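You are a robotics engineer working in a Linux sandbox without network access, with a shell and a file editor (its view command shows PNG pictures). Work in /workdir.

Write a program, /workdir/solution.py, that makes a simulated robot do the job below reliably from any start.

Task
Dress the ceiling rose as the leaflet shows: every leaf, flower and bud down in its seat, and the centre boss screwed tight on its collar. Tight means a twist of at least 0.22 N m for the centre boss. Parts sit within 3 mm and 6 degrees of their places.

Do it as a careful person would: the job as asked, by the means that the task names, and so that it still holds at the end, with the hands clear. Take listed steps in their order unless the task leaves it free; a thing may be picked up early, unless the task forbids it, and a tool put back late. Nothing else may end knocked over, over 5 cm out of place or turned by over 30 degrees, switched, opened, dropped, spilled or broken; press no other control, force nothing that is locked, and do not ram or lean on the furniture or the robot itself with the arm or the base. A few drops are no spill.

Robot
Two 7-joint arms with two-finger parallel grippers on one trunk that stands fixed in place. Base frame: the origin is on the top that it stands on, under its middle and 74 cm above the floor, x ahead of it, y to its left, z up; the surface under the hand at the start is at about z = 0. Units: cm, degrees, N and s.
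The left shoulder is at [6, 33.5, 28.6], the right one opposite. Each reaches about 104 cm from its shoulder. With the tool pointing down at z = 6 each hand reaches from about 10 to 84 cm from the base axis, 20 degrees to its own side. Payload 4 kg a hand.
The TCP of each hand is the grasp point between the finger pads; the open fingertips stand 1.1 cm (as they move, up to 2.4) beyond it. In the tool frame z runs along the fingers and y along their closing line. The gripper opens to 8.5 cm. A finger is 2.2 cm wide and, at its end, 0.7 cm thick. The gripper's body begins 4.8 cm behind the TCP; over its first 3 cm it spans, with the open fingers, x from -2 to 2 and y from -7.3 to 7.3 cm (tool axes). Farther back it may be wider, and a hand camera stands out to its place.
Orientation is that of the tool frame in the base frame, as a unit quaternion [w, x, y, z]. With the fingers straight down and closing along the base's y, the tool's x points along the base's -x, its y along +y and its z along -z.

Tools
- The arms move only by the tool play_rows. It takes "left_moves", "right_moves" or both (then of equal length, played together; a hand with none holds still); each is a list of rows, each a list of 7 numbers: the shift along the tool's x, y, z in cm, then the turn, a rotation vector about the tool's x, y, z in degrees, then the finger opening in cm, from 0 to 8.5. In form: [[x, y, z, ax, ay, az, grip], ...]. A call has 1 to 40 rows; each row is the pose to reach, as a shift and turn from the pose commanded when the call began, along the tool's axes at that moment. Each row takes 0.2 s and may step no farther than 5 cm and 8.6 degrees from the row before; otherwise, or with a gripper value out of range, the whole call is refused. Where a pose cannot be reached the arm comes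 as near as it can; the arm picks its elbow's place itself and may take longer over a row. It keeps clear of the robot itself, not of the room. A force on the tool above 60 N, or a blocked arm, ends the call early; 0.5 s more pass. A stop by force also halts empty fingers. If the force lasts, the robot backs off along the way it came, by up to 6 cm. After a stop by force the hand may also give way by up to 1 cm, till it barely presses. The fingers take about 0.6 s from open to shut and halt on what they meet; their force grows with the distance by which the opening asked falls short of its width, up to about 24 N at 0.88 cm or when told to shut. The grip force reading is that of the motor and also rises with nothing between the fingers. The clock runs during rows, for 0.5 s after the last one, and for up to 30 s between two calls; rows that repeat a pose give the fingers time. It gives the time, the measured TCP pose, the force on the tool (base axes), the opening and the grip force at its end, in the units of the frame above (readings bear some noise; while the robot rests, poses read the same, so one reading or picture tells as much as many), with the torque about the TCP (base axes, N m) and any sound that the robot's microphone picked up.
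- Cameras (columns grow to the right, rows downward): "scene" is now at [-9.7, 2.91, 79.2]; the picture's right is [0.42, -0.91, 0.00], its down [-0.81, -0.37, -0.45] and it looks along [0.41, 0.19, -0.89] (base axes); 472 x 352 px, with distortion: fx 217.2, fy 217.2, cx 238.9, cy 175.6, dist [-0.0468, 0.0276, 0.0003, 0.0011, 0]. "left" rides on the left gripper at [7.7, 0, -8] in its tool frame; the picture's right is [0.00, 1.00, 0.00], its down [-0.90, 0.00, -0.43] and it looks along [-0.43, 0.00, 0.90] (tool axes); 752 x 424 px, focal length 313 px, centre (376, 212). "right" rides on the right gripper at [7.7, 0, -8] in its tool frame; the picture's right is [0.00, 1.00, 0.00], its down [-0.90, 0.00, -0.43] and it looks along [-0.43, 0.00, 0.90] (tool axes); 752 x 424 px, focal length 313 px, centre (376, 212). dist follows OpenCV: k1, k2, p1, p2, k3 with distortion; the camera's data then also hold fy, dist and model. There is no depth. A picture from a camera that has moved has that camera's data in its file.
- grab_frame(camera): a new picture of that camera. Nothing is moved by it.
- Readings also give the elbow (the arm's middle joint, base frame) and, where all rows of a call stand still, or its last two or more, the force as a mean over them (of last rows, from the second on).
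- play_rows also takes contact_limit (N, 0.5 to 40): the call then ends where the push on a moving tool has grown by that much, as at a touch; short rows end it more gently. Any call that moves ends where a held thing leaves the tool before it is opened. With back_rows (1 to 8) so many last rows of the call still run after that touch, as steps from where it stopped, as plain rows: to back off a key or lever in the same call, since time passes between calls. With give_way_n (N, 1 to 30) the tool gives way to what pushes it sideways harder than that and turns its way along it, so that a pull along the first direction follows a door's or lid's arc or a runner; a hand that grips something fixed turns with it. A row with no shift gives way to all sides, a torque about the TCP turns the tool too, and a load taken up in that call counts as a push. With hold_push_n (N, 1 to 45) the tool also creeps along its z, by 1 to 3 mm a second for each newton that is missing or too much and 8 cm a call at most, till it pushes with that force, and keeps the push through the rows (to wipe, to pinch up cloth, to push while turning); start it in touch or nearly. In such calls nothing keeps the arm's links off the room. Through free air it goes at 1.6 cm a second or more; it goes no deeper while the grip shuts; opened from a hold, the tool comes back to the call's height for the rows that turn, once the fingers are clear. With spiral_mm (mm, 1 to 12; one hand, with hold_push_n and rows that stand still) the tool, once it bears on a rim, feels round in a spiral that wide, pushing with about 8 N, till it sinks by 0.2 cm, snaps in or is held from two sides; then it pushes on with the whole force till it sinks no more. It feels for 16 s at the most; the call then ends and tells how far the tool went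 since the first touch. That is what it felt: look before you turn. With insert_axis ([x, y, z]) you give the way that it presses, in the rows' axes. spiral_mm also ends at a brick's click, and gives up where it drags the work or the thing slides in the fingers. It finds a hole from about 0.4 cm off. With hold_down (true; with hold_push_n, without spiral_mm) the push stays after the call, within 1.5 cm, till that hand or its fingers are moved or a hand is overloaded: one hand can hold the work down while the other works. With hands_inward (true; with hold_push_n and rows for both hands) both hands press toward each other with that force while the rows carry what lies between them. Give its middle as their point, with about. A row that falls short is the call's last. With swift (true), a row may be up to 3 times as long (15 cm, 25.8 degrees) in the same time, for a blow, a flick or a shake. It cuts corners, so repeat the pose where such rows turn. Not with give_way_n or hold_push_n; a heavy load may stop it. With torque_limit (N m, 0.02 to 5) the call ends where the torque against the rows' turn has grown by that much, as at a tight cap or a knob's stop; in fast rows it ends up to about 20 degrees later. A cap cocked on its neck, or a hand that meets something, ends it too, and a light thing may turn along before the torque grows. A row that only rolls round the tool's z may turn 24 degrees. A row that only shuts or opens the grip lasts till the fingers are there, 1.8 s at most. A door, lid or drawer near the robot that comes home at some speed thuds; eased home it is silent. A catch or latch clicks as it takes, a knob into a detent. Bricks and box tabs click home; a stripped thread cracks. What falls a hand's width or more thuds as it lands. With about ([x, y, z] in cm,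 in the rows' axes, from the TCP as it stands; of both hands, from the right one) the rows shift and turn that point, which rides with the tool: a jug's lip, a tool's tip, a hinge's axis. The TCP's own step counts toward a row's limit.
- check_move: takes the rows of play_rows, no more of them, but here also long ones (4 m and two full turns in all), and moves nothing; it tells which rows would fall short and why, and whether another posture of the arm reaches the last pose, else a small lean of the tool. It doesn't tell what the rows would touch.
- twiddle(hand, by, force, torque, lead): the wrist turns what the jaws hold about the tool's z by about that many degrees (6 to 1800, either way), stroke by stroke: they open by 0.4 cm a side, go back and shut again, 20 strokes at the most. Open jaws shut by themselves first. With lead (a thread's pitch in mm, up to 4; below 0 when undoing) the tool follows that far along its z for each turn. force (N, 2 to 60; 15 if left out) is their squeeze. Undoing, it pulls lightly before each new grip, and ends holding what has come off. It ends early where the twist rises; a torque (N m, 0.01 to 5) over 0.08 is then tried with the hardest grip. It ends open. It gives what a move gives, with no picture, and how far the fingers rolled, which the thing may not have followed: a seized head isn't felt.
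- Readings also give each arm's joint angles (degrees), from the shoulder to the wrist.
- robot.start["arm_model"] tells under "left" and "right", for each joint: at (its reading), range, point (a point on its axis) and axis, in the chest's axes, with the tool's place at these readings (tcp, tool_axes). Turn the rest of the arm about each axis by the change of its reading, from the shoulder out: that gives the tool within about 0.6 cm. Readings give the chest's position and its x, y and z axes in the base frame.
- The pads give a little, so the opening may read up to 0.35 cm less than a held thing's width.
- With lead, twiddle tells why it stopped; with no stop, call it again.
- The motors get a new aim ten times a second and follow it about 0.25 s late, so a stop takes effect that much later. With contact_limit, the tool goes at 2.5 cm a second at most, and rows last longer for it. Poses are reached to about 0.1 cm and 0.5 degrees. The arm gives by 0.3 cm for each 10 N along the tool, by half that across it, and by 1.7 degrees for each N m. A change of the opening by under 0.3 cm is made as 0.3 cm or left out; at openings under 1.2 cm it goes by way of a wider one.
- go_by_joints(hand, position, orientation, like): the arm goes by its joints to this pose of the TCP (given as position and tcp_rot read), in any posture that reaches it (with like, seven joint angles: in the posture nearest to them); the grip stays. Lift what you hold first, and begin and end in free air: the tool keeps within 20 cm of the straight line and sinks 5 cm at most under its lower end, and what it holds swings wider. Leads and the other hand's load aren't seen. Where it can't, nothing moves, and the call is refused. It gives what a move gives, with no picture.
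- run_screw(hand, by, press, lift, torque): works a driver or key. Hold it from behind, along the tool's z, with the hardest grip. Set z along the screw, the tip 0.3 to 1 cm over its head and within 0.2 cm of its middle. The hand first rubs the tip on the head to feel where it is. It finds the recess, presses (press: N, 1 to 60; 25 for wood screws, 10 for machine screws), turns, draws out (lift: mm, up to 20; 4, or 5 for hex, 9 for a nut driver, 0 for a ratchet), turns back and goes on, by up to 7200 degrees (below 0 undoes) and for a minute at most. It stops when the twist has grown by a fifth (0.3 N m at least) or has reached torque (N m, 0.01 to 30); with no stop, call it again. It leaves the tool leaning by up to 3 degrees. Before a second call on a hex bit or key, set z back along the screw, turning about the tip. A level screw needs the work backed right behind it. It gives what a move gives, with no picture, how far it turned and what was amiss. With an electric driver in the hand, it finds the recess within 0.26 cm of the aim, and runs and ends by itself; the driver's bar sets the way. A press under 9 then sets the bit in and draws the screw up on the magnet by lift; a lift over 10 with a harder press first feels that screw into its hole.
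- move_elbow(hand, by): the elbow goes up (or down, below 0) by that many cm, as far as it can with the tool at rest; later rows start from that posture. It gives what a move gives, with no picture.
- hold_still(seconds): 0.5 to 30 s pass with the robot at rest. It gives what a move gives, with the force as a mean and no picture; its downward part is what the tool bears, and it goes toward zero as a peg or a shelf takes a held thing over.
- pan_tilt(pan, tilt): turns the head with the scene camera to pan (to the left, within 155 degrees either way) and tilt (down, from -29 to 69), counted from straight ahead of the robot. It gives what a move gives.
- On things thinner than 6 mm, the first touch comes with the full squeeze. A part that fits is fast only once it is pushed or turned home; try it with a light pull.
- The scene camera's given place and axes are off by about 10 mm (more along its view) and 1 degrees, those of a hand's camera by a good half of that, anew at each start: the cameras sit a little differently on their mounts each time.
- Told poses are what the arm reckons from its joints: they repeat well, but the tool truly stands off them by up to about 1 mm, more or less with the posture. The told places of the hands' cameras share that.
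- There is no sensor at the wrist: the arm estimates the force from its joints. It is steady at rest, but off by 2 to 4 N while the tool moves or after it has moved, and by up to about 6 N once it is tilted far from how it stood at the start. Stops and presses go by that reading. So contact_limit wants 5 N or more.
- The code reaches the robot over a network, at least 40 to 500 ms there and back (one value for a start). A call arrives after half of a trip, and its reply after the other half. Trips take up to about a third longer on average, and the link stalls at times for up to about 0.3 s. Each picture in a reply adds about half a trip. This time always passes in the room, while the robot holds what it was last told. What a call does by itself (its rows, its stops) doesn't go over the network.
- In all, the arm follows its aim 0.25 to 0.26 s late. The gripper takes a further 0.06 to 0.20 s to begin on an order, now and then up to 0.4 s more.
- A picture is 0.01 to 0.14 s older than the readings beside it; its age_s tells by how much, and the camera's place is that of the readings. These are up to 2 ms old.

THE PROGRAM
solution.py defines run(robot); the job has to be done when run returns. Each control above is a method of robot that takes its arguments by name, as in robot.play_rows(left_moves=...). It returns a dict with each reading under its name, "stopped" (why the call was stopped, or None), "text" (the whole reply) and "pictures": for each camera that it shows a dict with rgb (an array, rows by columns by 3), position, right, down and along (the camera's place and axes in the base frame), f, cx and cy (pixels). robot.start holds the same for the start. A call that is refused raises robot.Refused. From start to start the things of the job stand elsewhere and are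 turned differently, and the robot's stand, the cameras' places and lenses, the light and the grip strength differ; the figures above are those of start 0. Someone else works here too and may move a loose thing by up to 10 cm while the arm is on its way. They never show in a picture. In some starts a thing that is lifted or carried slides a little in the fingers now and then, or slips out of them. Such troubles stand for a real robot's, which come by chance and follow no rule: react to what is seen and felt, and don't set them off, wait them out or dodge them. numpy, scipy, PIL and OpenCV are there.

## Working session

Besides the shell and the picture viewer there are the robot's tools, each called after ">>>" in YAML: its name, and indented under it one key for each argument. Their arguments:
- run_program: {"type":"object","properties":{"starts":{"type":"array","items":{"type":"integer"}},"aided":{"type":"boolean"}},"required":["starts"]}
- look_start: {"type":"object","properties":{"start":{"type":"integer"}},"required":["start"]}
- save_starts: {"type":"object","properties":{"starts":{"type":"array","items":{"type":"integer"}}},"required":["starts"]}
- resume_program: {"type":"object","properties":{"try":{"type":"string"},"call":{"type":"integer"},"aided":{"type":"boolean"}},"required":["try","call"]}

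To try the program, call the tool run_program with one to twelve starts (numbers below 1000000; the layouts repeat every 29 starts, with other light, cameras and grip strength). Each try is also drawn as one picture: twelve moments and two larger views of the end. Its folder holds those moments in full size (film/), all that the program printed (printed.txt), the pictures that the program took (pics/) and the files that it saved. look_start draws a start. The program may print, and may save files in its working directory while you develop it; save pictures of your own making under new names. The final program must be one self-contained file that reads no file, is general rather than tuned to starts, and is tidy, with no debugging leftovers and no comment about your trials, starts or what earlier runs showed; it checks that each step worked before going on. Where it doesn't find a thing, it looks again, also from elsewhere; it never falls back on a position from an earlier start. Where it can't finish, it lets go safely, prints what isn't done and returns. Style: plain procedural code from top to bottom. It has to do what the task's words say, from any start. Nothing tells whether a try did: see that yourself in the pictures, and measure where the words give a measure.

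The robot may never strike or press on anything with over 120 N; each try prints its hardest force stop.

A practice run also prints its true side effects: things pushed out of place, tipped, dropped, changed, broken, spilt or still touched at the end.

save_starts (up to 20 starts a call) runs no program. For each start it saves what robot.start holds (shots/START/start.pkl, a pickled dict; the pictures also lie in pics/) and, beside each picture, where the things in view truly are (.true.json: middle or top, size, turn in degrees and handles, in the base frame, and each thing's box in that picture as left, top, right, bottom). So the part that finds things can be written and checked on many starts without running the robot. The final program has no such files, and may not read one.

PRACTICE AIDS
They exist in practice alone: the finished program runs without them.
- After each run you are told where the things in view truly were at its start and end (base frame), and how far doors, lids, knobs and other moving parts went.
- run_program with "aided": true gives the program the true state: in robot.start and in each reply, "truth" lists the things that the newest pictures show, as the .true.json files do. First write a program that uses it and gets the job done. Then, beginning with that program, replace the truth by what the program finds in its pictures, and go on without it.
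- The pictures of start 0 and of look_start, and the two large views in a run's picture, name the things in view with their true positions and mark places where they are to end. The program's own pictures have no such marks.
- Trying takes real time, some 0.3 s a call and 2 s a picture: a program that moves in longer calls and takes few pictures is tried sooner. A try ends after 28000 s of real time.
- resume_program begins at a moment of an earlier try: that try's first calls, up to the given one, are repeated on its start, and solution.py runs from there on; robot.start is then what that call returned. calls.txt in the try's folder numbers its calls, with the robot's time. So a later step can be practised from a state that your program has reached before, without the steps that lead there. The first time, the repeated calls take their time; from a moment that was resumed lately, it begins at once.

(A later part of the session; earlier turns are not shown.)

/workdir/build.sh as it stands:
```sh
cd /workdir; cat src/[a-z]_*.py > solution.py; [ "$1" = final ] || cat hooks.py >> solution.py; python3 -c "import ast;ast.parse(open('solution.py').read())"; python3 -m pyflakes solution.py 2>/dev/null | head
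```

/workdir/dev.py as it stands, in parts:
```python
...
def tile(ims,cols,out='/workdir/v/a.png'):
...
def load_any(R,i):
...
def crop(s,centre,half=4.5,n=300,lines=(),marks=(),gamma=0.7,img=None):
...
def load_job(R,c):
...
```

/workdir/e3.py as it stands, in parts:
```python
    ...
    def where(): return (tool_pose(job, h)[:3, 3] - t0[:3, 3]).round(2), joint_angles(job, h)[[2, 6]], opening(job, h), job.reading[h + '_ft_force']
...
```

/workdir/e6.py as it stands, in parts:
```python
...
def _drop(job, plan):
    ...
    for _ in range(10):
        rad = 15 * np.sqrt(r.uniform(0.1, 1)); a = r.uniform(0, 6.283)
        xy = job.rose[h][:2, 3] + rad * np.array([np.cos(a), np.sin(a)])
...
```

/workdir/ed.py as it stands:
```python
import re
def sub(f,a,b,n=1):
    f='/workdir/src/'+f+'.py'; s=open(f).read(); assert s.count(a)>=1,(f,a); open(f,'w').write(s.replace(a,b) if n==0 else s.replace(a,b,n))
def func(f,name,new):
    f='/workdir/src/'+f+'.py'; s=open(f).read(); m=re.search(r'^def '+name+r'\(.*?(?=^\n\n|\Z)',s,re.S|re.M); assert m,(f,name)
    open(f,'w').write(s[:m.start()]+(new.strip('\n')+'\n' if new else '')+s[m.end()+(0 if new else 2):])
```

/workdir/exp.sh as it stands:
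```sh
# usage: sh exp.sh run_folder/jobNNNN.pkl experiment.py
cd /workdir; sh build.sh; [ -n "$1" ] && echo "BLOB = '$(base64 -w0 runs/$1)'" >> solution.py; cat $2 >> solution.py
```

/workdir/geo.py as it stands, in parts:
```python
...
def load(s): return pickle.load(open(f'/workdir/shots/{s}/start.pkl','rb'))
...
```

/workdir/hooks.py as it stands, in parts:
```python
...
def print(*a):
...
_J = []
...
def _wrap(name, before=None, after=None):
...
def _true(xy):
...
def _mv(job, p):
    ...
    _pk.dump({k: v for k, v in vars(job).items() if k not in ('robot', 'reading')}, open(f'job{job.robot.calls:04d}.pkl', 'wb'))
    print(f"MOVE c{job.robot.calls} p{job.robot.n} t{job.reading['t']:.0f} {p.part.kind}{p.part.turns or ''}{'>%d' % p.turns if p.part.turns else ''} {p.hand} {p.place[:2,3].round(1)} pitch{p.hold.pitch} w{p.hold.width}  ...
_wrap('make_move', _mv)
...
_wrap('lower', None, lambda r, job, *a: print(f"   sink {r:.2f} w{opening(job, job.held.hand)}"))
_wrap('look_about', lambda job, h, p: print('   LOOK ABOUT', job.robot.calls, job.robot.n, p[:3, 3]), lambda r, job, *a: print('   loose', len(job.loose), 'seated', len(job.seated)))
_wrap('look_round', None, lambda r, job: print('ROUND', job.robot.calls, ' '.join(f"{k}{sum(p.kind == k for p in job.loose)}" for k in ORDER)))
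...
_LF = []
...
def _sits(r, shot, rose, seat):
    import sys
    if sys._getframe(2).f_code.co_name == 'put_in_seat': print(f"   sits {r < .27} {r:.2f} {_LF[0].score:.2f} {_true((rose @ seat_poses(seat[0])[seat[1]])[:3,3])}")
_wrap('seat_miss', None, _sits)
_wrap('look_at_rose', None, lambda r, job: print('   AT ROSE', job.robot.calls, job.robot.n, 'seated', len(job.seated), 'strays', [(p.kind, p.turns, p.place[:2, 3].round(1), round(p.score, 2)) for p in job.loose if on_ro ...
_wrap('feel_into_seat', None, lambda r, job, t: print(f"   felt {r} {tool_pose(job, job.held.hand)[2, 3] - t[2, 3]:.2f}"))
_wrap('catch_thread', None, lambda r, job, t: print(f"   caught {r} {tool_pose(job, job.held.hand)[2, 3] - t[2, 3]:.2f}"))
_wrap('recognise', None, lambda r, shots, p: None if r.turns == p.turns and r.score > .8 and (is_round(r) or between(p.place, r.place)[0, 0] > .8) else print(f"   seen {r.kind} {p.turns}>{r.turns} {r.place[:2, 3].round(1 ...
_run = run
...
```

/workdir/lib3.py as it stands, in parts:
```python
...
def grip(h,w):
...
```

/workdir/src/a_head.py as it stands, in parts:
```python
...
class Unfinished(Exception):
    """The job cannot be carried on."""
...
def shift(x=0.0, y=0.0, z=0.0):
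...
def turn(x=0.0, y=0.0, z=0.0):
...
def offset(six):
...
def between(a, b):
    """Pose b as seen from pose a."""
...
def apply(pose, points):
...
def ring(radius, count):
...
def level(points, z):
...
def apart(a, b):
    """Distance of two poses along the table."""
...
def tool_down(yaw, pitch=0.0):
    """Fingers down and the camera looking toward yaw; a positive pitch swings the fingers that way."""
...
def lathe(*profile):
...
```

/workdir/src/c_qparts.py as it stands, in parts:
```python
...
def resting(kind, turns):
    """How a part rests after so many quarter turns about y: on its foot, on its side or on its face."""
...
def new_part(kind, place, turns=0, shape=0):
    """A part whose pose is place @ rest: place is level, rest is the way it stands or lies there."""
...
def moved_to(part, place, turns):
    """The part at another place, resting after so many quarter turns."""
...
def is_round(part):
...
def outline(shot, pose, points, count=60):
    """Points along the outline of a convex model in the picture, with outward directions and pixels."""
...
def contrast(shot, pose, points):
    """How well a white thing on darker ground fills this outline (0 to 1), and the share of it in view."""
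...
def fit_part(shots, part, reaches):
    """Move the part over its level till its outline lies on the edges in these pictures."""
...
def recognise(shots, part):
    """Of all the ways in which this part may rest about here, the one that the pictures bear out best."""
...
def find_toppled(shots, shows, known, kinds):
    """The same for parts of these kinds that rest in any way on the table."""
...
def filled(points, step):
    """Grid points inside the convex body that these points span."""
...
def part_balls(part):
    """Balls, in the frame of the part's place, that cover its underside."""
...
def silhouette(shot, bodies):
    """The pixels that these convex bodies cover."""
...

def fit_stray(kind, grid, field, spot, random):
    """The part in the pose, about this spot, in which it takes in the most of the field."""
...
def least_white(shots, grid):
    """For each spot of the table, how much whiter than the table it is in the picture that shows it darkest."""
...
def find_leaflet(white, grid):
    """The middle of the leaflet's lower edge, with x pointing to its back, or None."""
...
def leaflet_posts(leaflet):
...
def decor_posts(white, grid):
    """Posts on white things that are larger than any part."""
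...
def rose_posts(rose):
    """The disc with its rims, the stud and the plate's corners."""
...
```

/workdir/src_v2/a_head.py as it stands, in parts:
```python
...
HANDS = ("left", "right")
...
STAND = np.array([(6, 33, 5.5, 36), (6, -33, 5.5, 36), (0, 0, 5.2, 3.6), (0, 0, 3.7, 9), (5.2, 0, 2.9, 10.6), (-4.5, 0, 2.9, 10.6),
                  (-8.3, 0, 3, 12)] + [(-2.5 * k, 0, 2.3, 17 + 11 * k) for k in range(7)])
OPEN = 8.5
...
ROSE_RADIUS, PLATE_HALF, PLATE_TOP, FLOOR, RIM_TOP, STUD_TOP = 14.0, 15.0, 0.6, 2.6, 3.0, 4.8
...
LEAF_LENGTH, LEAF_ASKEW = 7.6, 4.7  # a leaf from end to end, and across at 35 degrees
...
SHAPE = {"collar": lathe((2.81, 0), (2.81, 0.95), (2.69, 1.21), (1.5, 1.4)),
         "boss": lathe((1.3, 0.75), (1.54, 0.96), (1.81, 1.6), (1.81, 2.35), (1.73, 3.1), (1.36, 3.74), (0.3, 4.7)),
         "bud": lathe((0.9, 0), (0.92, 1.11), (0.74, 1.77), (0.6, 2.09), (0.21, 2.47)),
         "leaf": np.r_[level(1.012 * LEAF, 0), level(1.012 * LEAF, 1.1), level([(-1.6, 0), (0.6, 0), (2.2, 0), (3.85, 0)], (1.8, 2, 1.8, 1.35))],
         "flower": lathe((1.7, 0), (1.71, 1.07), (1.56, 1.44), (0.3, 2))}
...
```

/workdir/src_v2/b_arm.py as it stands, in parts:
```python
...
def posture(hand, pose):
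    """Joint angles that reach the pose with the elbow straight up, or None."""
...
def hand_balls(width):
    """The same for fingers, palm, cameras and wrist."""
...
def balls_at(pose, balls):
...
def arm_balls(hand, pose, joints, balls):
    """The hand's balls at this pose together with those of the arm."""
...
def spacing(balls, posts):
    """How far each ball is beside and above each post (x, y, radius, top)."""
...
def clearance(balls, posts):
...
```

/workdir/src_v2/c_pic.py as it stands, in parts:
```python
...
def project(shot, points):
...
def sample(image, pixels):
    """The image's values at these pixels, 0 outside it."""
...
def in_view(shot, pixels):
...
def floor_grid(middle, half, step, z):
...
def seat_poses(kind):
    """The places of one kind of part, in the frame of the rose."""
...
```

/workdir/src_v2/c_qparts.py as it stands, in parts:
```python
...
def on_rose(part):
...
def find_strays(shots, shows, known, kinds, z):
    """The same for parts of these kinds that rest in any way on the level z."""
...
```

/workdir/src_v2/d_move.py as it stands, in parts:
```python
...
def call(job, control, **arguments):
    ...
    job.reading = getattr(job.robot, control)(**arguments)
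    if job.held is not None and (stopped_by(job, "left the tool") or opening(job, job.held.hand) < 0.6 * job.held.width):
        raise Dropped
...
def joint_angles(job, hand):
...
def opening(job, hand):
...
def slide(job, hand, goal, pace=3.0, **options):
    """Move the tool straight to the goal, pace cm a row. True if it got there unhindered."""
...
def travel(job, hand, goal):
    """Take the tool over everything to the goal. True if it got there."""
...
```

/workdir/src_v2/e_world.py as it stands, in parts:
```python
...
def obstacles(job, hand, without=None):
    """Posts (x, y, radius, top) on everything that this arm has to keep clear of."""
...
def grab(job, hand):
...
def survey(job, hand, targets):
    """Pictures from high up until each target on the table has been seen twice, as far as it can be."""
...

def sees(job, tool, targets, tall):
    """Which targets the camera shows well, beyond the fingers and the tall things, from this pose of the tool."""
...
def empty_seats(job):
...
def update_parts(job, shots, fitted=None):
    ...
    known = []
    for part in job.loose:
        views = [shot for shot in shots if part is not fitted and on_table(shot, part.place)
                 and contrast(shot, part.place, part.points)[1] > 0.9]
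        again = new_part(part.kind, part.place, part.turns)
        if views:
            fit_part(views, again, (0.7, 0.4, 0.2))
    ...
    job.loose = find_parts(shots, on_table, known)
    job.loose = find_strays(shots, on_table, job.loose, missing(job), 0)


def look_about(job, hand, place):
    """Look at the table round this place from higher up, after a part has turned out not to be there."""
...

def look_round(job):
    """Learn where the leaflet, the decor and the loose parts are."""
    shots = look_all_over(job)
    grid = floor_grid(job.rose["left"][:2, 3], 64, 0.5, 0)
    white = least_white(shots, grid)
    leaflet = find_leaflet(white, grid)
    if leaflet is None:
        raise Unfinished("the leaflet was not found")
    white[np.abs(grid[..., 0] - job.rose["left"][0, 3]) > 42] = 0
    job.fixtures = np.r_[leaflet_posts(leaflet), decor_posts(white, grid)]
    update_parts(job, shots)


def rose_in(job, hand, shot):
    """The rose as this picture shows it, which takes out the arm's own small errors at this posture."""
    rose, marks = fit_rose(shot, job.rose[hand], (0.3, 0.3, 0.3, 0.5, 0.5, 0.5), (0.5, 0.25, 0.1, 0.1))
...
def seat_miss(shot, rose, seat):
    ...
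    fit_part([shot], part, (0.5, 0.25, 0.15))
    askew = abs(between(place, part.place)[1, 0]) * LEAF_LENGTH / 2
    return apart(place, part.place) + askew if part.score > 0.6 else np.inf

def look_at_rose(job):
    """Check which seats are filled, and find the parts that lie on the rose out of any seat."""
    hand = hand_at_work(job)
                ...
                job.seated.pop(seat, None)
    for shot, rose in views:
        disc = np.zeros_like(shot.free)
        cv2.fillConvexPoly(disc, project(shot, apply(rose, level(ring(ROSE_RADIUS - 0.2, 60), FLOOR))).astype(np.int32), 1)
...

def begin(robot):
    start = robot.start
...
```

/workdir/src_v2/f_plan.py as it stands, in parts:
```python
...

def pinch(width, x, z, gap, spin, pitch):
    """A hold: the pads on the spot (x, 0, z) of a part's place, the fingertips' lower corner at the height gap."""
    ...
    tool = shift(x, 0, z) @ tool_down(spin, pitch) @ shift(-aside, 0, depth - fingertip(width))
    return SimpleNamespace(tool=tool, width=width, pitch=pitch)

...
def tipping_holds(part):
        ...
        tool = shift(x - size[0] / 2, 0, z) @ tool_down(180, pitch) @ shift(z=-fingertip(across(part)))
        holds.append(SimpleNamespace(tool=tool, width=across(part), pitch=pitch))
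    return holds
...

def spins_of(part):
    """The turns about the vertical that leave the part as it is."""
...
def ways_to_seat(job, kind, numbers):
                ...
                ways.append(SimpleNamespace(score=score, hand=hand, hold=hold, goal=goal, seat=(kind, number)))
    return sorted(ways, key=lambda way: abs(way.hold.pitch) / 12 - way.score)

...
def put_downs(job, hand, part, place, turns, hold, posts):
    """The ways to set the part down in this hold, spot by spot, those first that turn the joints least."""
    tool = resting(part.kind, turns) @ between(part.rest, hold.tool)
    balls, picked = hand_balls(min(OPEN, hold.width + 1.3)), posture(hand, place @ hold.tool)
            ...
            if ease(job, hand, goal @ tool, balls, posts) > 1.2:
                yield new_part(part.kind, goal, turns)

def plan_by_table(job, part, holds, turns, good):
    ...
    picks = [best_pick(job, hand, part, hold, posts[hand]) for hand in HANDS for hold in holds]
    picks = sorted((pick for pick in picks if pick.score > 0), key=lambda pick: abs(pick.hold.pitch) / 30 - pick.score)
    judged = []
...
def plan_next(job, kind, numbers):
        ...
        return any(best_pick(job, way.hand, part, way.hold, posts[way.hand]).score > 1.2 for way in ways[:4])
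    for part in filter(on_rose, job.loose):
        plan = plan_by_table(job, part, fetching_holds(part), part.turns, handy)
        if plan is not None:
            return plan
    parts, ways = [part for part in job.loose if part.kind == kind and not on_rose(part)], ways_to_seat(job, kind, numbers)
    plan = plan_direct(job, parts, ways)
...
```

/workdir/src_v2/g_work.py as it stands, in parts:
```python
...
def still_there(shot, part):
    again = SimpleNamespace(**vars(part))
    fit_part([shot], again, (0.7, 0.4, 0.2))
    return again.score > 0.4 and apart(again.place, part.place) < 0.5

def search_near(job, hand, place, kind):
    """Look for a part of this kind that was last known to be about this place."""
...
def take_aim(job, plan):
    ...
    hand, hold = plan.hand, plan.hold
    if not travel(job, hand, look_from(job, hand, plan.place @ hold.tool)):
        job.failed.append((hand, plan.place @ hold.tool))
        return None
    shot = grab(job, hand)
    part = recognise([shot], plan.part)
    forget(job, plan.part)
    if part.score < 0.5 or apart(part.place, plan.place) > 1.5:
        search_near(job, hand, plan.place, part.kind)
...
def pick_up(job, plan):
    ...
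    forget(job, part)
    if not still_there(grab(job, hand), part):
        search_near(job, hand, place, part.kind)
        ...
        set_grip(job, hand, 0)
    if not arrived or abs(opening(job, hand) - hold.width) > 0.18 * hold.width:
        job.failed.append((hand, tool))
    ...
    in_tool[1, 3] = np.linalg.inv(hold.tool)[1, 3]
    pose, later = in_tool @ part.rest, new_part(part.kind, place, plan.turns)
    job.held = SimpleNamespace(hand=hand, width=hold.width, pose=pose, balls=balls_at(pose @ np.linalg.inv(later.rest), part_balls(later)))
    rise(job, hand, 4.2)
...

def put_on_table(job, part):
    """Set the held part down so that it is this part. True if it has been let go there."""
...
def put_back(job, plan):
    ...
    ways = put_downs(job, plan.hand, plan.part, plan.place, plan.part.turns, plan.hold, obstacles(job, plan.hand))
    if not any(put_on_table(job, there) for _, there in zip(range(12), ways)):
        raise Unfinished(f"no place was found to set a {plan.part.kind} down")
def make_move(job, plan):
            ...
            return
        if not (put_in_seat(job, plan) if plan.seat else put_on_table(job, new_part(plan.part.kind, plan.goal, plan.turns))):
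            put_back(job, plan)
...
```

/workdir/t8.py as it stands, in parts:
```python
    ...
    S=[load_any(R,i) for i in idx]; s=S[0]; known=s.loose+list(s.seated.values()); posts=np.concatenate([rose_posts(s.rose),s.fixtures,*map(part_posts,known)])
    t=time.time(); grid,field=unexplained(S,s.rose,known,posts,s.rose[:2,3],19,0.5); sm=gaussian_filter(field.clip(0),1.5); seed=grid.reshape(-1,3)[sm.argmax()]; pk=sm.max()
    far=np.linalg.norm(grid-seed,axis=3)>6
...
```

```bash
cd /workdir; cat > p2.py <<'EOF'
from ed import *
Q='c_qparts'
func(Q,'unexplained','''def plaster(shot, rose, disc):
    """From -1 to 1, how much each pixel looks like a part rather than like the disc, the plate or the table."""
    plate = silhouette(shot, [apply(rose @ turn(z=45), level(ring(PLATE_HALF * 1.43, 4), PLATE_TOP))])
    grey = (shot.tint > 0.7) & (shot.free > 0) & (disc == 0)
    image = (shot.tint / np.median(shot.tint[grey]) - 0.76) / 0.1
    for zone, margin in (((plate > 0) & (disc == 0), 0.35), (plate + disc == 0, 0.6)):
        if (zone & grey).any():
            image[zone] = (shot.white[zone] - np.percentile(shot.white[zone & grey], 40) - margin) / 0.3
    return image.clip(-1, 1)


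def unexplained(shots, rose, known, fixtures, middle, half, step):
    """A block of space and, for each spot of it, how well the pictures bear out plaster of no known thing there."""
    grid = np.stack([floor_grid(middle, half, step, z) for z in np.arange(0, 9.5, step)], 2)
    bodies = [apply(part.place, part.points) for part in known]
    bodies += [lathe((radius, 0), (radius, top)) + [x, y, 0] for x, y, radius, top in fixtures]
    votes, views = np.zeros(grid.shape[:3]), np.zeros(grid.shape[:3])
    for shot in shots:
        disc = silhouette(shot, [apply(rose, lathe((ROSE_RADIUS, PLATE_TOP), (ROSE_RADIUS, FLOOR)))])
        white, explained = plaster(shot, rose, disc), cv2.dilate(silhouette(shot, bodies), np.ones((5, 5)))
        vote = white * np.where(white > 0, 1 - 0.85 * explained, 1 + disc)
        pixels = project(shot, grid)
        seen = in_view(shot, pixels) & ((grid[..., 2] > FLOOR) | (sample(disc, pixels) < 0.5))
        votes, views = votes + seen * sample(vote, pixels), views + seen
    posts = np.concatenate([rose_posts(rose), fixtures, *map(part_posts, known)])
    inside = spacing(level(grid[:, :, 0].reshape(-1, 3), 0), posts)[0] < -0.15
    tops = (inside * posts[:, 3]).max(1).reshape(*grid.shape[:2], 1)
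    return grid, np.where(grid[..., 2] < tops - 0.3, -2, votes / np.maximum(views, 2.5))
''')
EOF
python3 p2.py; sed -i 's/unexplained(S,s.rose,known,posts,/unexplained(S,s.rose,known,np.r_[s.fixtures,STAND],/g' t8.py;  OMP_NUM_THREADS=1 python3 t8.py
```

```text
025_start3 leaf seed [38.592  8.378  4.5  ] 0.89 next 0.29 fit [38.419 10.149  2.413] 6.5 0.97 true [38.8, 10.3, 4.2] 130 [1.7, 6.7] 0.6
025_start4 leaf seed [38.54  -0.963  4.5  ] 0.7 next 0.17 fit [38.276 -1.553  1.828] 9.1 0.65 true [38.9, -2.6, 4.8] 16 [2.8, 6.9] 0.6
025_start9 flower seed [29.097  6.993  4.5  ] 0.65 next 0.14 fit [29.092  6.888  2.474] 5.9 0.81 true [29.1, 7.1, 4.4] 44 [2.3, 6.5] 0.5
025_start11 collar seed [42.133  1.496  5.   ] 0.94 next 0.13 fit [43.164  1.602  2.668] 5.0 0.96 true [40.9, -20.7, 1.0] 0 [0.0, 2.0] 0.5
025_start7 bud seed [ 41.927 -11.023   4.   ] 0.53 next 0.14 fit [ 42.102 -11.11    2.548] 5.2 0.92 true [42.3, -10.7, 3.4] 93 [2.4, 4.5] 0.5
025_start3 boss seed [26.592 14.378  5.   ] 0.9 next 0.15 fit [26.436 14.183  2.7  ] 6.8 0.91 true [13.7, 1.2, 1.0] 0 [0.0, 2.0] 0.6
025_start9 bud seed [34.097 10.993  4.   ] 0.5 next 0.1 fit [34.053 11.149  2.465] 5.2 0.94 true [33.9, 11.4, 3.5] 90 [2.3, 4.7] 0.5
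```

View /workdir/v/a.png

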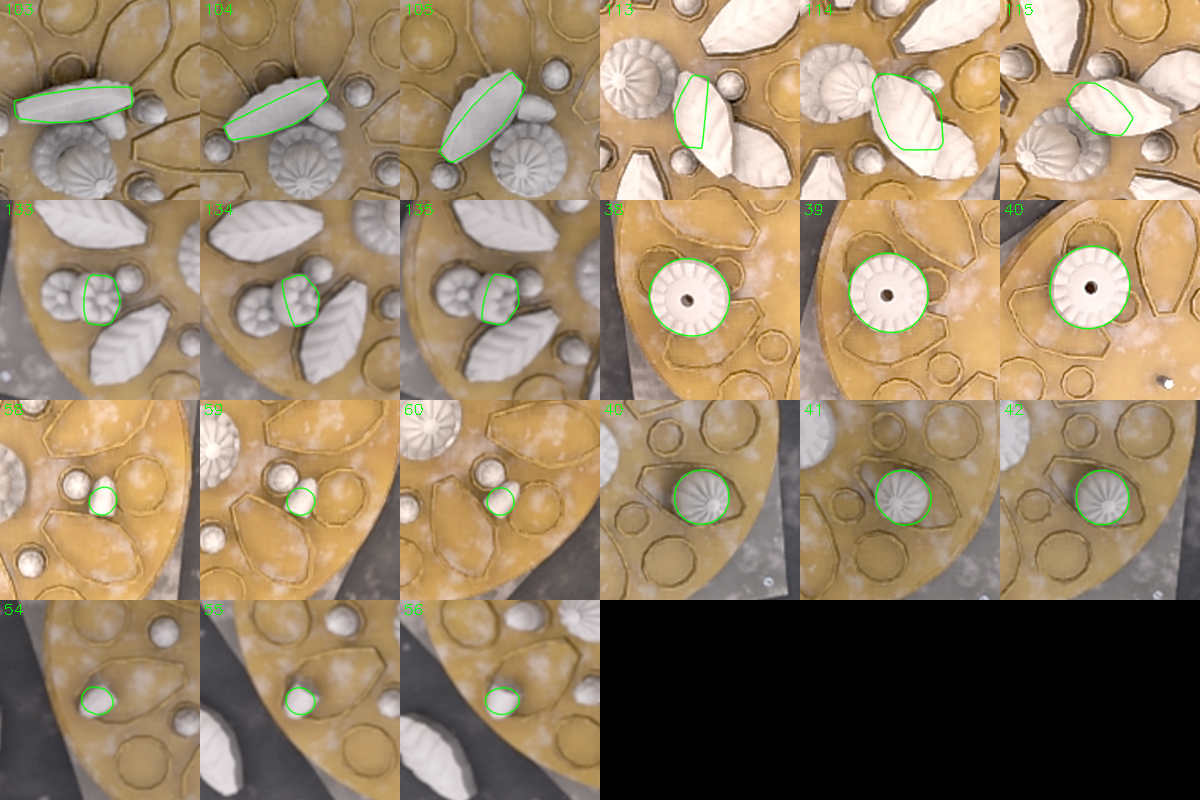

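```bash
cd /workdir; cat > p3.py <<'EOF'
from ed import *
Q='c_qparts'
func(Q,'plaster','')
func(Q,'unexplained','''def unexplained(shot, rose, bodies):
    """For each pixel, how much it speaks for (up to 1) or against plaster that belongs to none of these bodies."""
    disc = silhouette(shot, [apply(rose, lathe((ROSE_RADIUS, PLATE_TOP), (ROSE_RADIUS, FLOOR)))])
    plate = silhouette(shot, [apply(rose @ turn(z=45), level(ring(PLATE_HALF * 1.43, 4), PLATE_TOP))])
    grey = (shot.tint > 0.7) & (shot.free > 0) & (disc == 0)
    plaster = (shot.tint / np.median(shot.tint[grey]) - 0.76) / 0.1
    for zone, margin in (((plate > 0) & (disc == 0), 0.35), (plate + disc == 0, 0.6)):
        if (zone & grey).any():
            plaster[zone] = (shot.white[zone] - np.percentile(shot.white[zone & grey], 40) - margin) / 0.3
    explained = cv2.dilate(silhouette(shot, bodies), np.ones((5, 5)))
    return shot.free * plaster.clip(-1, 1) * np.where(plaster > 0, 1 - 0.85 * explained, 1 + disc)


def stray_spots(shots, votes, middle, half):
    """The spots round this middle where the pictures agree on unexplained plaster, the likeliest first."""
    grid = np.stack([floor_grid(middle, half, 0.5, z) for z in np.arange(1, 7, 0.5)], 2)
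    pixels = [project(shot, grid) for shot in shots]
    views = np.sum([in_view(shot, seen) for shot, seen in zip(shots, pixels)], 0)
    field = gaussian_filter((np.sum(list(map(sample, votes, pixels)), 0) / np.maximum(views, 2)).clip(0), 1.2)
    while field.max() > 0.27:
        spot = grid.reshape(-1, 3)[field.argmax()]
        field[np.linalg.norm((grid - spot)[..., :2], axis=3) < 5] = 0
        yield spot


def covered(shot, vote, points):
    """The sum of the votes in a convex body's outline, and the outline's area, both in pixels."""
    hull = cv2.convexHull(np.int32(16 * project(shot, points).clip(0, np.array(vote.shape[::-1]) - 1)))[:, 0]
    (left, top), (right, bottom) = hull.min(0) // 16, hull.max(0) // 16 + 1
    mask = cv2.fillConvexPoly(np.zeros((bottom - top, right - left), np.float32), hull - np.int32([16 * left, 16 * top]), 1, shift=4)
    return (mask * vote[top:bottom, left:right]).sum(), mask.sum()
''')
func(Q,'fit_stray','''def fit_stray(kind, shots, votes, posts, spot, random):
    """The part in the pose, about this spot, in which it explains the most and sinks into nothing."""
    body = filled(SHAPE[kind], 0.15)
    corners, probes = SHAPE[kind] - body.mean(0), random.choice(body, 100, replace=False) - body.mean(0)
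    posts = np.r_[posts[spacing(level([spot], 8), posts)[0][0] < 0], [(0, 0, 300, 0)]]

    def rated(pose):
        gain, area = np.sum([covered(shot, vote, apply(pose, corners)) for shot, vote in zip(shots, votes)], 0)
        sunk = (np.maximum(*spacing(level(apply(pose, probes), 0.2), posts)).min(1) < 0).mean()
        return gain - area * (0.7 * sunk + 0.01 * pose[2, 3]), gain / area, pose
    best = [rated(shift(*random.normal(spot, 0.7)) @ turn(*random.uniform(-180, 180, 3))) for _ in range(400)]
    for spread in np.geomspace(0.7, 0.05, 90):
        best = sorted(best, key=lambda option: -option[0])[:max(12, int(0.88 * len(best)))]
        best = [max(old, rated(old[2] @ offset(random.normal(0, spread * np.repeat((0.6, 25), 3)))), key=lambda option: option[0])
                for old in best]
    _, score, pose = best[0]
    place = shift(*pose[:2, 3], apply(pose, corners)[:, 2].min())
    return SimpleNamespace(kind=kind, place=place, turns=ASTRAY, rest=np.eye(4), points=apply(between(place, pose), corners), score=score)
''')
EOF
python3 p3.py; cat > t8.py <<'EOF'
from dev import *
ims=[]; rng=np.random.default_rng(0)
for R,idx,xy,kind in (('025_start3',range(103,107),(38.8,10.3),'leaf'),('025_start4',range(113,117),(38.9,-2.6),'leaf'),('025_start9',range(133,137),(29.1,7.1),'flower'),('025_start11',range(38,42),(43,1.5),'collar'),('025_start7',range(58,62),(42.3,-10.8),'bud'),('025_start9',range(54,58),(33.9,11.4),'bud')):
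    S=[load_any(R,i) for i in idx]; s=S[0]; known=s.loose+list(s.seated.values()); posts=np.concatenate([rose_posts(s.rose),s.fixtures,*map(part_posts,known)])
    bodies=[apply(p.place,p.points) for p in known]+[lathe((r,0),(r,t))+[x,y,0] for x,y,r,t in np.r_[s.fixtures,STAND]]
    t=time.time(); V=[unexplained(x,s.rose,bodies) for x in S]; seeds=list(stray_spots(S,V,s.rose[:2,3],19)); seed=seeds[0]
    p=fit_stray(kind,S,V,posts,seed,rng)
    T=min(s.truth,key=lambda t:np.hypot(t['centre'][0]-xy[0],t['centre'][1]-xy[1]))
    print(R,kind,'seed',seed,len(seeds),'fit',p.place[:3,3],round(p.points[:,2].max()+p.place[2,3],1),round(p.score,2),'true',T['centre'],T['tilt'],T['foot_top_z'],round(time.time()-t,1))
    for s in S[:3]: ims.append(crop(s,seed,7,200,[outline(s,p.place,p.points)[2]]))
tile(ims,6)
EOF
OMP_NUM_THREADS=1 python3 t8.py
```

```text
025_start3 leaf seed [38.592  8.378  4.5  ] 2 fit [38.511  9.92   3.213] 6.7 0.7 true [38.8, 10.3, 4.2] 130 [1.7, 6.7] 1.2
025_start4 leaf seed [38.54  -0.963  3.5  ] 1 fit [38.767 -2.39   3.071] 6.9 0.44 true [38.9, -2.6, 4.8] 16 [2.8, 6.9] 1.2
025_start9 flower seed [29.097  6.493  3.   ] 1 fit [29.126  7.085  2.801] 6.2 0.57 true [29.1, 7.1, 4.4] 44 [2.3, 6.5] 1.3
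025_start11 collar seed [42.133  1.996  4.5  ] 1 fit [43.164  1.596  3.109] 4.7 0.87 true [40.9, -20.7, 1.0] 0 [0.0, 2.0] 1.2
025_start7 bud seed [ 42.427 -11.023   3.   ] 2 fit [ 42.111 -10.918   2.824] 4.9 0.72 true [42.3, -10.7, 3.4] 93 [2.4, 4.5] 1.2
025_start9 bud seed [34.097 11.493  3.   ] 1 fit [34.019 11.237  2.888] 5.0 0.68 true [33.9, 11.4, 3.5] 90 [2.3, 4.7] 1.2
```

View /workdir/v/a.png

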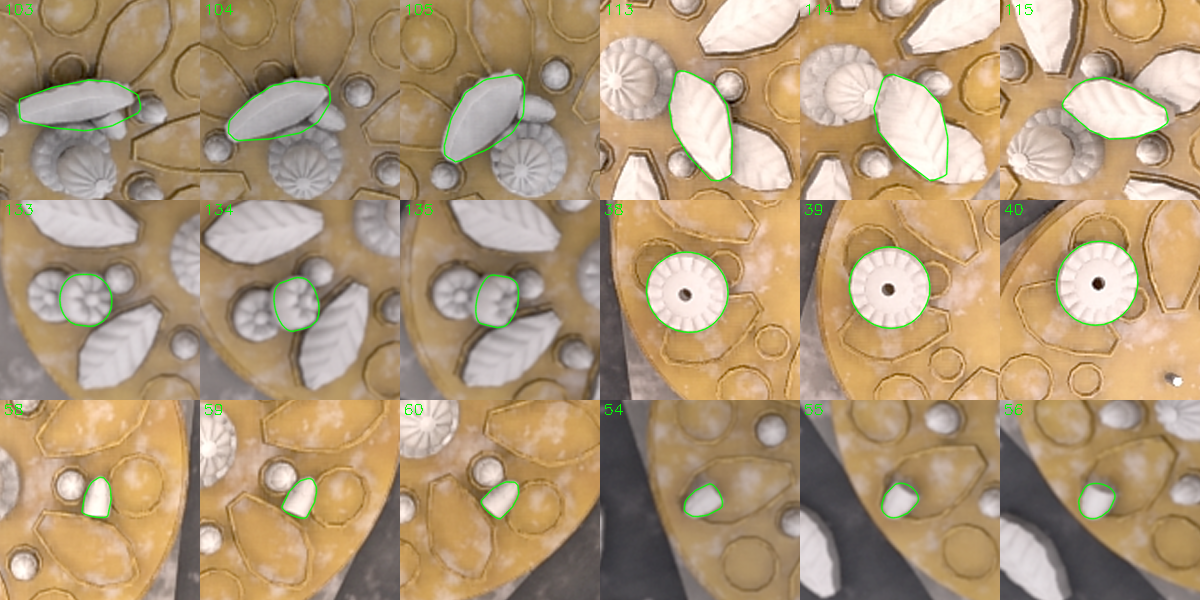

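```bash
cd /workdir; cat > p4.py <<'EOF'
from ed import *
A,C,Q,D,E,F,G,H=('a_head','c_pic','c_qparts','d_move','e_world','f_plan','g_work','h_run')
sub(Q,'''    """The part in the pose, about this spot, in which it explains the most and sinks into nothing."""''','''    """How much a part of this kind can explain about this spot without sinking into a post, and that part."""''')
sub(Q,'''    _, score, pose = best[0]
    place = shift(*pose[:2, 3], apply(pose, corners)[:, 2].min())
    return SimpleNamespace(kind=kind, place=place, turns=ASTRAY, rest=np.eye(4), points=apply(between(place, pose), corners), score=score)''','''    gain, score, pose = best[0]
    place = shift(*pose[:2, 3], apply(pose, corners)[:, 2].min())
    points = apply(between(place, pose), corners)
    return gain, SimpleNamespace(kind=kind, place=place, turns=ASTRAY, rest=np.eye(4), points=points, score=score)''')
sub(D,'opening(job, job.held.hand) < 0.6 * job.held.width','opening(job, job.held.hand) < job.held.least')
sub(E,'''def sees(job, tool, targets, tall):''','''def look_closely(job, hand, spot, count):
    """Pictures of this spot from near by, from directions that differ as much as they can."""
    posts, balls, draw = obstacles(job, hand), hand_balls(opening(job, hand)), job.random.uniform
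    views = []
    for _ in range(600):
        tool = tool_down(draw(-180, 180), draw(-45, 30))
        camera = tool @ job.camera
        sight = camera[:3, :3] @ (draw(-0.6, 0.6), -0.25, 1)
        pose = shift(*spot - draw(18, 25) * sight - camera[:3, 3]) @ tool
        joints = posture(hand, pose)
        if (joints is not None and clearance(arm_balls(hand, pose, joints, balls), posts) > 4
                and sees(job, pose, spot[None], posts[posts[:, 3] > 8]).all()):
            views.append((pose, joints, sight / np.linalg.norm(sight)))
    shots, taken = [], [np.array([0, 0, -2])]
    while views and len(shots) < count:
        gains = [np.linalg.norm(taken - sight, axis=1).min() - np.abs(joints - joint_angles(job, hand)).max() / 700
                 for _, joints, sight in views]
        pose, _, sight = views.pop(int(np.argmax(gains)))
        taken.append(sight)
        if travel(job, hand, pose):
            shots.append(grab(job, hand))
    return shots


def sees(job, tool, targets, tall):''')
sub(E,'''        views = [shot for shot in shots if part is not fitted and on_table(shot, part.place)
                 and contrast(shot, part.place, part.points)[1] > 0.9]
        again = new_part(part.kind, part.place, part.turns)
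''','''        views = [shot for shot in shots if part is not fitted and part.turns != ASTRAY and on_table(shot, part.place)
                 and contrast(shot, part.place, part.points)[1] > 0.9]
        again = moved_to(part, part.place, part.turns)
''')
sub(E,'find_strays(shots, on_table, job.loose, missing(job), 0)','find_toppled(shots, on_table, job.loose, missing(job))')
func(E,'look_about','''def look_for_stray(job, hand, shots, place, half):
    """Take close pictures of the unknown plaster that these show round this place, till a missing part is made out."""
    bodies = [apply(part.place, part.points) for part in job.loose + list(job.seated.values())]
    bodies += [lathe((radius, 0), (radius, top)) + [x, y, 0] for x, y, radius, top in np.r_[job.fixtures, STAND]]
    spots = stray_spots(shots, [unexplained(shot, job.rose[hand], bodies) for shot in shots], place[:2, 3], half)
    for _, spot in zip(range(3), spots):
        close = look_closely(job, hand, spot, 5)
        votes = [unexplained(shot, job.rose[hand], bodies) for shot in close]
        strays = [fit_stray(kind, close, votes, obstacles(job, hand), spot, job.random) for kind in missing(job) if len(close) > 2]
        strays = [(gain, part) for gain, part in strays if part.score > 0.3]
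        if strays:
            job.loose.append(max(strays, key=lambda option: option[0])[1])
            return
''')
func(E,'look_round','''def look_round(job):
    """Learn where the leaflet, the decor and the loose parts are."""
    shots, grid = [], floor_grid(job.rose["left"][:2, 3], 64, 0.5, 0)
    for _ in range(3):
        shots = look_all_over(job)
        white = least_white(shots, grid)
        leaflet = find_leaflet(white, grid)
        if leaflet is not None:
            break
    else:
        raise Unfinished("the leaflet was not found")
    white[np.abs(grid[..., 0] - job.rose["left"][0, 3]) > 42] = 0
    job.fixtures = np.r_[leaflet_posts(leaflet), decor_posts(white, grid)]
    update_parts(job, shots)
''')
sub(E,'shots, grid = [], floor_grid(','grid = floor_grid(')
sub(E,'''    """Check which seats are filled, and find the parts that lie on the rose out of any seat."""''','''    """Check which seats are filled, and look for missing parts on the rose and its plate."""''')
s=open('src/e_world.py').read(); a=s.index('    for shot, rose in views:\n        disc = np.zeros_like'); b=s.index('def begin(')
s=s[:a]+'''    job.loose = [part for part in job.loose if part.turns != ASTRAY]
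    if missing(job):
        look_for_stray(job, hand, shots, job.rose[hand], PLATE_HALF + 3)


def search_near(job, hand, place, kind):
    """Look for a part of this kind that was last known to be about this place."""
    shots = survey(job, hand, floor_grid(place[:2, 3], 12, 3, 0).reshape(-1, 3))
    update_parts(job, shots)
    if shots and kind in missing(job):
        look_for_stray(job, hand, shots, place, 11)
    if kind in missing(job):
        look_at_rose(job)


'''+s[b:]; open('src/e_world.py','w').write(s)
func(G,'search_near','')
sub(F,'''def pinch(width, x, z, gap, spin, pitch):''','''def new_hold(tool, width, strain):
    """The tool's pose on a part's place, the part's width there, how awkward it is, and the openings that show a grip."""
    return SimpleNamespace(tool=tool, width=width, strain=strain, least=0.82 * width, most=1.18 * width)


def pinch(width, x, z, gap, spin, pitch):''')
sub(F,'return SimpleNamespace(tool=tool, width=width, pitch=pitch)','return new_hold(tool, width, abs(pitch))')
sub(F,'holds.append(SimpleNamespace(tool=tool, width=across(part), pitch=pitch))','holds.append(new_hold(tool, across(part), pitch))')
sub(F,'abs(way.hold.pitch)','way.hold.strain',0); sub(F,'abs(pick.hold.pitch)','pick.hold.strain')
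sub(F,'''def spins_of(part):''','''def rough_holds(part):
    """Holds from any side on the part just as it rests, wherever the pads meet it nearly face to face."""
    holds, body = [], filled(part.points, 0.12)
    for spin in [0] if is_round(part) else range(0, 360, 15):
        points = apply(turn(z=-spin), body)
        x, _, z = points.mean(0)
        for gap in np.unique((z - np.array([1.2, 0.8, 0.5, 0.25])).clip(0.25)):
            strip = points[(np.abs(points[:, 0] - x) < 1.1) & (points[:, 2] > gap)]
            a, b = (strip[side * strip[:, 1] > (side * strip[:, 1]).max() - 0.12].mean(0) for side in (1, -1))
            width, depth = a[1] - b[1] + 0.2, min(a[2], b[2]) - gap
            skew = np.degrees(np.arctan2(np.hypot(*(a - b)[::2]), width))
            for pitch in (0, -20, 20) if skew < 30 and depth > 0.15 and width < OPEN - 0.5 else ():
                tool = turn(z=spin) @ shift(x, (a[1] + b[1]) / 2) @ pinch(width, 0, gap + max(depth, 0.55), gap, 0, pitch).tool
                holds.append(new_hold(tool, width, 30 + abs(pitch) + 3 * skew + 120 * max(0, 0.6 - depth)))
                holds[-1].least, holds[-1].most = 1.0, width + 0.8
    return holds


def spins_of(part):''')
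sub(F,'tool = resting(part.kind, turns) @ between(part.rest, hold.tool)','tool = moved_to(part, place, turns).rest @ between(part.rest, hold.tool)')
sub(F,'yield new_part(part.kind, goal, turns)','yield moved_to(part, goal, turns)')
sub(F,'''    for part in filter(on_rose, job.loose):
        plan = plan_by_table(job, part, fetching_holds(part), part.turns, handy)
        if plan is not None:
            return plan
    parts, ways = [part for part in job.loose if part.kind == kind and not on_rose(part)], ways_to_seat(job, kind, numbers)''','''    for part in job.loose:
        plan = part.turns == ASTRAY and plan_by_table(job, part, rough_holds(part), ASTRAY, lambda *_: True)
        if plan:
            return plan
    parts, ways = [part for part in job.loose if part.kind == kind and part.turns != ASTRAY], ways_to_seat(job, kind, numbers)''')
sub(F,'plan_by_table(job, part, fetching_holds(part), part.turns, handy)\n    return plan','plan_by_table(job, part, fetching_holds(part) + rough_holds(part), part.turns, handy)\n    return plan')
sub(G,'''    again = SimpleNamespace(**vars(part))
''','''    again = moved_to(part, part.place, part.turns)
''')
sub(G,'''    if not travel(job, hand, look_from(job, hand, plan.place @ hold.tool)):
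        job.failed.append((hand, plan.place @ hold.tool))
        return None
    shot = grab(job, hand)
    part = recognise([shot], plan.part)
    forget(job, plan.part)
''','''    view = look_from(job, hand, plan.place @ hold.tool)
    if not travel(job, hand, view):
        job.failed.append((hand, plan.place @ hold.tool))
        return None
    if plan.part.turns == ASTRAY:
        return plan.part, plan.place
    shot = grab(job, hand)
    part = recognise([shot], plan.part)
    if part.score > 0.5 and part.turns != plan.part.turns:
        part = recognise([shot] + look_closely(job, hand, apply(part.place, (0, 0, 1)), 3), plan.part)
        if not travel(job, hand, view):
            return None
    forget(job, plan.part)
''')
sub(G,'if not still_there(grab(job, hand), part):','if part.turns != ASTRAY and not still_there(grab(job, hand), part):')
sub(G,'if not arrived or abs(opening(job, hand) - hold.width) > 0.18 * hold.width:','if not (arrived and hold.least < opening(job, hand) < hold.most):')
sub(G,'''    pose, later = in_tool @ part.rest, new_part(part.kind, place, plan.turns)
    job.held = SimpleNamespace(hand=hand, width=hold.width, pose=pose, balls=balls_at(pose @ np.linalg.inv(later.rest), part_balls(later)))''','''    pose, later = in_tool @ part.rest, moved_to(part, place, plan.turns)
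    job.held = SimpleNamespace(hand=hand, width=hold.width, least=0.75 * hold.least, pose=pose,
                               balls=balls_at(pose @ np.linalg.inv(later.rest), part_balls(later)))''')
func(G,'put_on_table','''def put_on_table(job, part, leeway):
    """Set the held part down so that it is this part; it may touch down so much too high. True if it has been let go."""
    hand = job.held.hand
    tool = part.place @ part.rest @ np.linalg.inv(job.held.pose)
    if not (travel(job, hand, shift(z=4.2) @ tool) and slide(job, hand, shift(z=leeway + 0.2) @ tool, contact_limit=9)
            and lower(job, tool, 0.8) < leeway):
        job.failed.append((hand, tool))
        return False
    let_go(job, 1.3)
    if part.turns == ASTRAY:
        search_near(job, hand, part.place, part.kind)
    else:
        job.loose.append(part)
    return True
''')
sub(G,'any(put_on_table(job, there) for _, there in zip(range(12), ways))','any(put_on_table(job, there, min(3, 1 + 0.7 * count)) for count, there in zip(range(12), ways))')
sub(G,'''        if not (put_in_seat(job, plan) if plan.seat else put_on_table(job, new_part(plan.part.kind, plan.goal, plan.turns))):''','''        if not (put_in_seat(job, plan) if plan.seat else put_on_table(job, moved_to(plan.part, plan.goal, plan.turns), 1)):''')
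s=open('hooks.py').read()
s=s.replace("pitch{p.hold.pitch} w{p.hold.width}","pitch{p.hold.strain:.0f} w{p.hold.width:.2f}").replace("_wrap('look_about', lambda job, h, p: print('   LOOK ABOUT', job.robot.calls, job.robot.n, p[:3, 3]), lambda r, job, *a: print('   loose', len(job.loose), 'seated', len(job.seated)))","_wrap('search_near', lambda job, h, p, k: print('   SEARCH', job.robot.calls, job.robot.n, p[:3, 3].round(1)), lambda r, job, *a: print('   loose', len(job.loose), 'seated', len(job.seated)))\n_wrap('fit_stray', None, lambda r, *a: print(f'   stray p{_J[0].robot.n} {r[1].kind} {r[1].place[:3, 3].round(1)} top{r[1].place[2, 3] + r[1].points[:, 2].max():.1f} {r[1].score:.2f} {_true(r[1].place[:3, 3])}'))")
s=s.replace("'strays', [(p.kind, p.turns, p.place[:2, 3].round(1), round(p.score, 2)) for p in job.loose if on_rose(p)], ","")
s=s.replace("""lambda r, shots, p: None if r.turns""","""lambda r, shots, p: None if r.score < .5 or (r.score < .75 and p.score == 0) or r.turns""").replace("seen {r.kind}","seen{len(shots)} {r.kind}")
s=s.replace("""print(f"   sits {r < .27} {r:.2f} {_LF[0].score:.2f} {_true""","""print(f"   sits {r < .27} {r:.2f} {_LF[0].score:.2f} {_LF[0].misfit:.3f} {_true""")
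open('hooks.py','w').write(s)
EOF
python3 p4.py; sh build.sh; cat > t9.py <<'EOF'
from dev import *
import collections
out=collections.defaultdict(list)
for R in ('024_start23','024_start26','024_start29','024_start33','024_start35','023_start9','023_start13','023_start21'):
    F=sorted(glob.glob('runs/'+R+'/p[0-9]*.pkl')); prev=None
    for i in range(33,len(F)):
        d=pickle.load(open(F[i],'rb'))
        near=d['why']=='put_in_seat' and d['held'] is None
        if near or (d['why']=='survey' and i>len(F)-4):
            s=load_any(R,i); job=SimpleNamespace(rose={s.hand:s.rose}); rose=rose_in(job,s.hand,s)
            for seat in [s.plan.seat] if near else s.seated:
                if seat[0] in ('boss',) or (seat[0]=='collar' and not near): continue
                p=new_part(seat[0],rose@seat_poses(seat[0])[seat[1]])
                if contrast(s,p.place,p.points)[1]<.9: continue
                fit_part([s],p,(.5,.25,.15)); out[near,seat[0]].append((p.score,p.misfit))
for k in sorted(out): a=np.array(out[k]); print(k,len(a),'score',np.percentile(a[:,0],[0,5,50]),'misfit',np.percentile(a[:,1],[50,95,100]))
for R,i,seat in (('025_start4',88,('bud',4)),('025_start3',98,('bud',0))):
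    s=load_any(R,i); rose=rose_in(SimpleNamespace(rose={s.hand:s.rose}),s.hand,s); p=new_part('bud',rose@seat_poses('bud')[seat[1]]); fit_part([s],p,(.5,.25,.15)); print(s.why,s.held,p.score,p.misfit)
EOF
OMP_NUM_THREADS=1 python3 t9.py
```

```text
(False, 'bud') 96 score [0.741 0.903 1.   ] misfit [0.042 0.104 0.121]
(False, 'flower') 96 score [0.869 0.957 0.998] misfit [0.058 0.111 0.141]
(False, 'leaf') 96 score [0.826 0.922 0.996] misfit [0.058 0.143 0.175]
(True, 'bud') 48 score [0.629 0.838 1.   ] misfit [0.029 0.06  0.109]
(True, 'collar') 8 score [0.976 0.98  0.998] misfit [0.03  0.049 0.05 ]
(True, 'flower') 48 score [0.847 0.992 1.   ] misfit [0.041 0.07  0.084]
(True, 'leaf') 48 score [0.925 0.968 1.   ] misfit [0.033 0.078 0.091]
put_in_seat None 0.717456309000651 0.13488427450568097
put_in_seat None 0.6973429361979167 0.1172059004456173
```

```bash
cd /workdir; cat > p5.py <<'EOF'
from ed import *
sub('e_world','''    askew = abs(between(place, part.place)[1, 0]) * LEAF_LENGTH / 2
    return apart(place, part.place) + askew if part.score > 0.6 else np.inf''','''    if part.score < 0.6 or (part.score < 0.9 and recognise([shot], part).turns):
        return np.inf
    return apart(place, part.place) + abs(between(place, part.place)[1, 0]) * LEAF_LENGTH / 2''')
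EOF
python3 p5.py; cat > t10.py <<'EOF'
from dev import *
for R,i in (('025_start5',100),('025_start1',100)):
    s=load_any(R,i); c=int(sorted(glob.glob('runs/'+R+'/job*.pkl'))[-1][-8:-4]); job=load_job(R,c); job.loose=s.loose; job.seated=s.seated; job.failed=[]; job.parked=set(HANDS)
    t=time.time(); p=plan_next(job,'bud',[n for k,n in empty_seats(job) if k=='bud']); print(p and (p.hand,p.hold.width,p.hold.strain,p.score,p.goal[:3,3]),time.time()-t)
rng=np.random.default_rng(0)
for R,idx,kind in (('025_start3',range(103,107),'leaf'),('025_start4',range(113,117),'leaf'),('025_start9',range(133,137),'flower'),('025_start11',range(38,42),'collar'),('025_start7',range(58,62),'bud'),('025_start9',range(54,58),'bud'),('025_start3',range(40,44),'boss')):
    S=[load_any(R,i) for i in idx]; s=S[0]; c=int(sorted(glob.glob('runs/'+R+'/job*.pkl'))[-1][-8:-4]); job=load_job(R,c); job.loose=s.loose; job.seated=s.seated; job.failed=[]; job.parked=set(HANDS)
    known=s.loose+list(s.seated.values()); bodies=[apply(p.place,p.points) for p in known]+[lathe((r,0),(r,t))+[x,y,0] for x,y,r,t in np.r_[s.fixtures,STAND]]
    V=[unexplained(x,s.rose,bodies) for x in S]; seed=next(stray_spots(S,V,s.rose[:2,3],19)); q=fit_stray(kind,S,V,obstacles(job,s.hand),seed,rng)[1]; job.loose.append(q)
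    t=time.time(); p=plan_next(job,kind,[n for k,n in empty_seats(job) if k==kind]); print(R,kind,len(rough_holds(q)),p and (p.part.turns,p.hand,round(p.hold.width,2),round(p.hold.strain),round(p.score,2),p.goal[:3,3]),round(time.time()-t,1))
    t=time.time(); look=SimpleNamespace(**vars(job))
EOF
OMP_NUM_THREADS=1 python3 t10.py
```

```text
('right', np.float64(1.8007547169811324), np.float64(105.43348861631142), np.float64(0.7869384860218098), array([30.045, -4.004,  0.   ])) 0.7480864524841309
('left', np.float64(2.6370060580943226), np.float64(37.7373652411335), np.float64(1.3758613054851128), array([ 29.992, -22.06 ,   0.   ])) 0.34746623039245605
025_start3 leaf 186 (-1, 'left', np.float64(5.32), 106, np.float64(0.85), array([38.092, 33.878,  0.   ])) 0.3
025_start4 leaf 150 (-1, 'right', np.float64(4.01), 142, np.float64(0.89), array([38.009, 24.036,  0.   ])) 0.2
025_start9 flower 246 (-1, 'right', np.float64(3.44), 93, np.float64(0.7), array([29.98 , 23.914,  0.   ])) 0.3
025_start11 collar 216 (-1, 'left', np.float64(5.59), 46, np.float64(3.2), array([58.133, 19.996,  0.   ])) 0.3
025_start7 bud 210 (-1, 'right', np.float64(2.69), 82, np.float64(1.52), array([13.957, 10.11 ,  0.   ])) 0.3
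025_start9 bud 210 (-1, 'left', np.float64(1.87), 57, np.float64(3.01), array([45.98 , 23.914,  0.   ])) 0.3
025_start3 boss 258 (-1, 'right', np.float64(3.57), 33, np.float64(3.18), array([10.092, 13.878,  0.   ])) 0.4
```

```bash
cd /workdir; sed -i 's/rad = 15 \* np.sqrt/rad = 17 * np.sqrt/' e6.py; sh exp.sh "" e6.py
```

```text
(no output)
```

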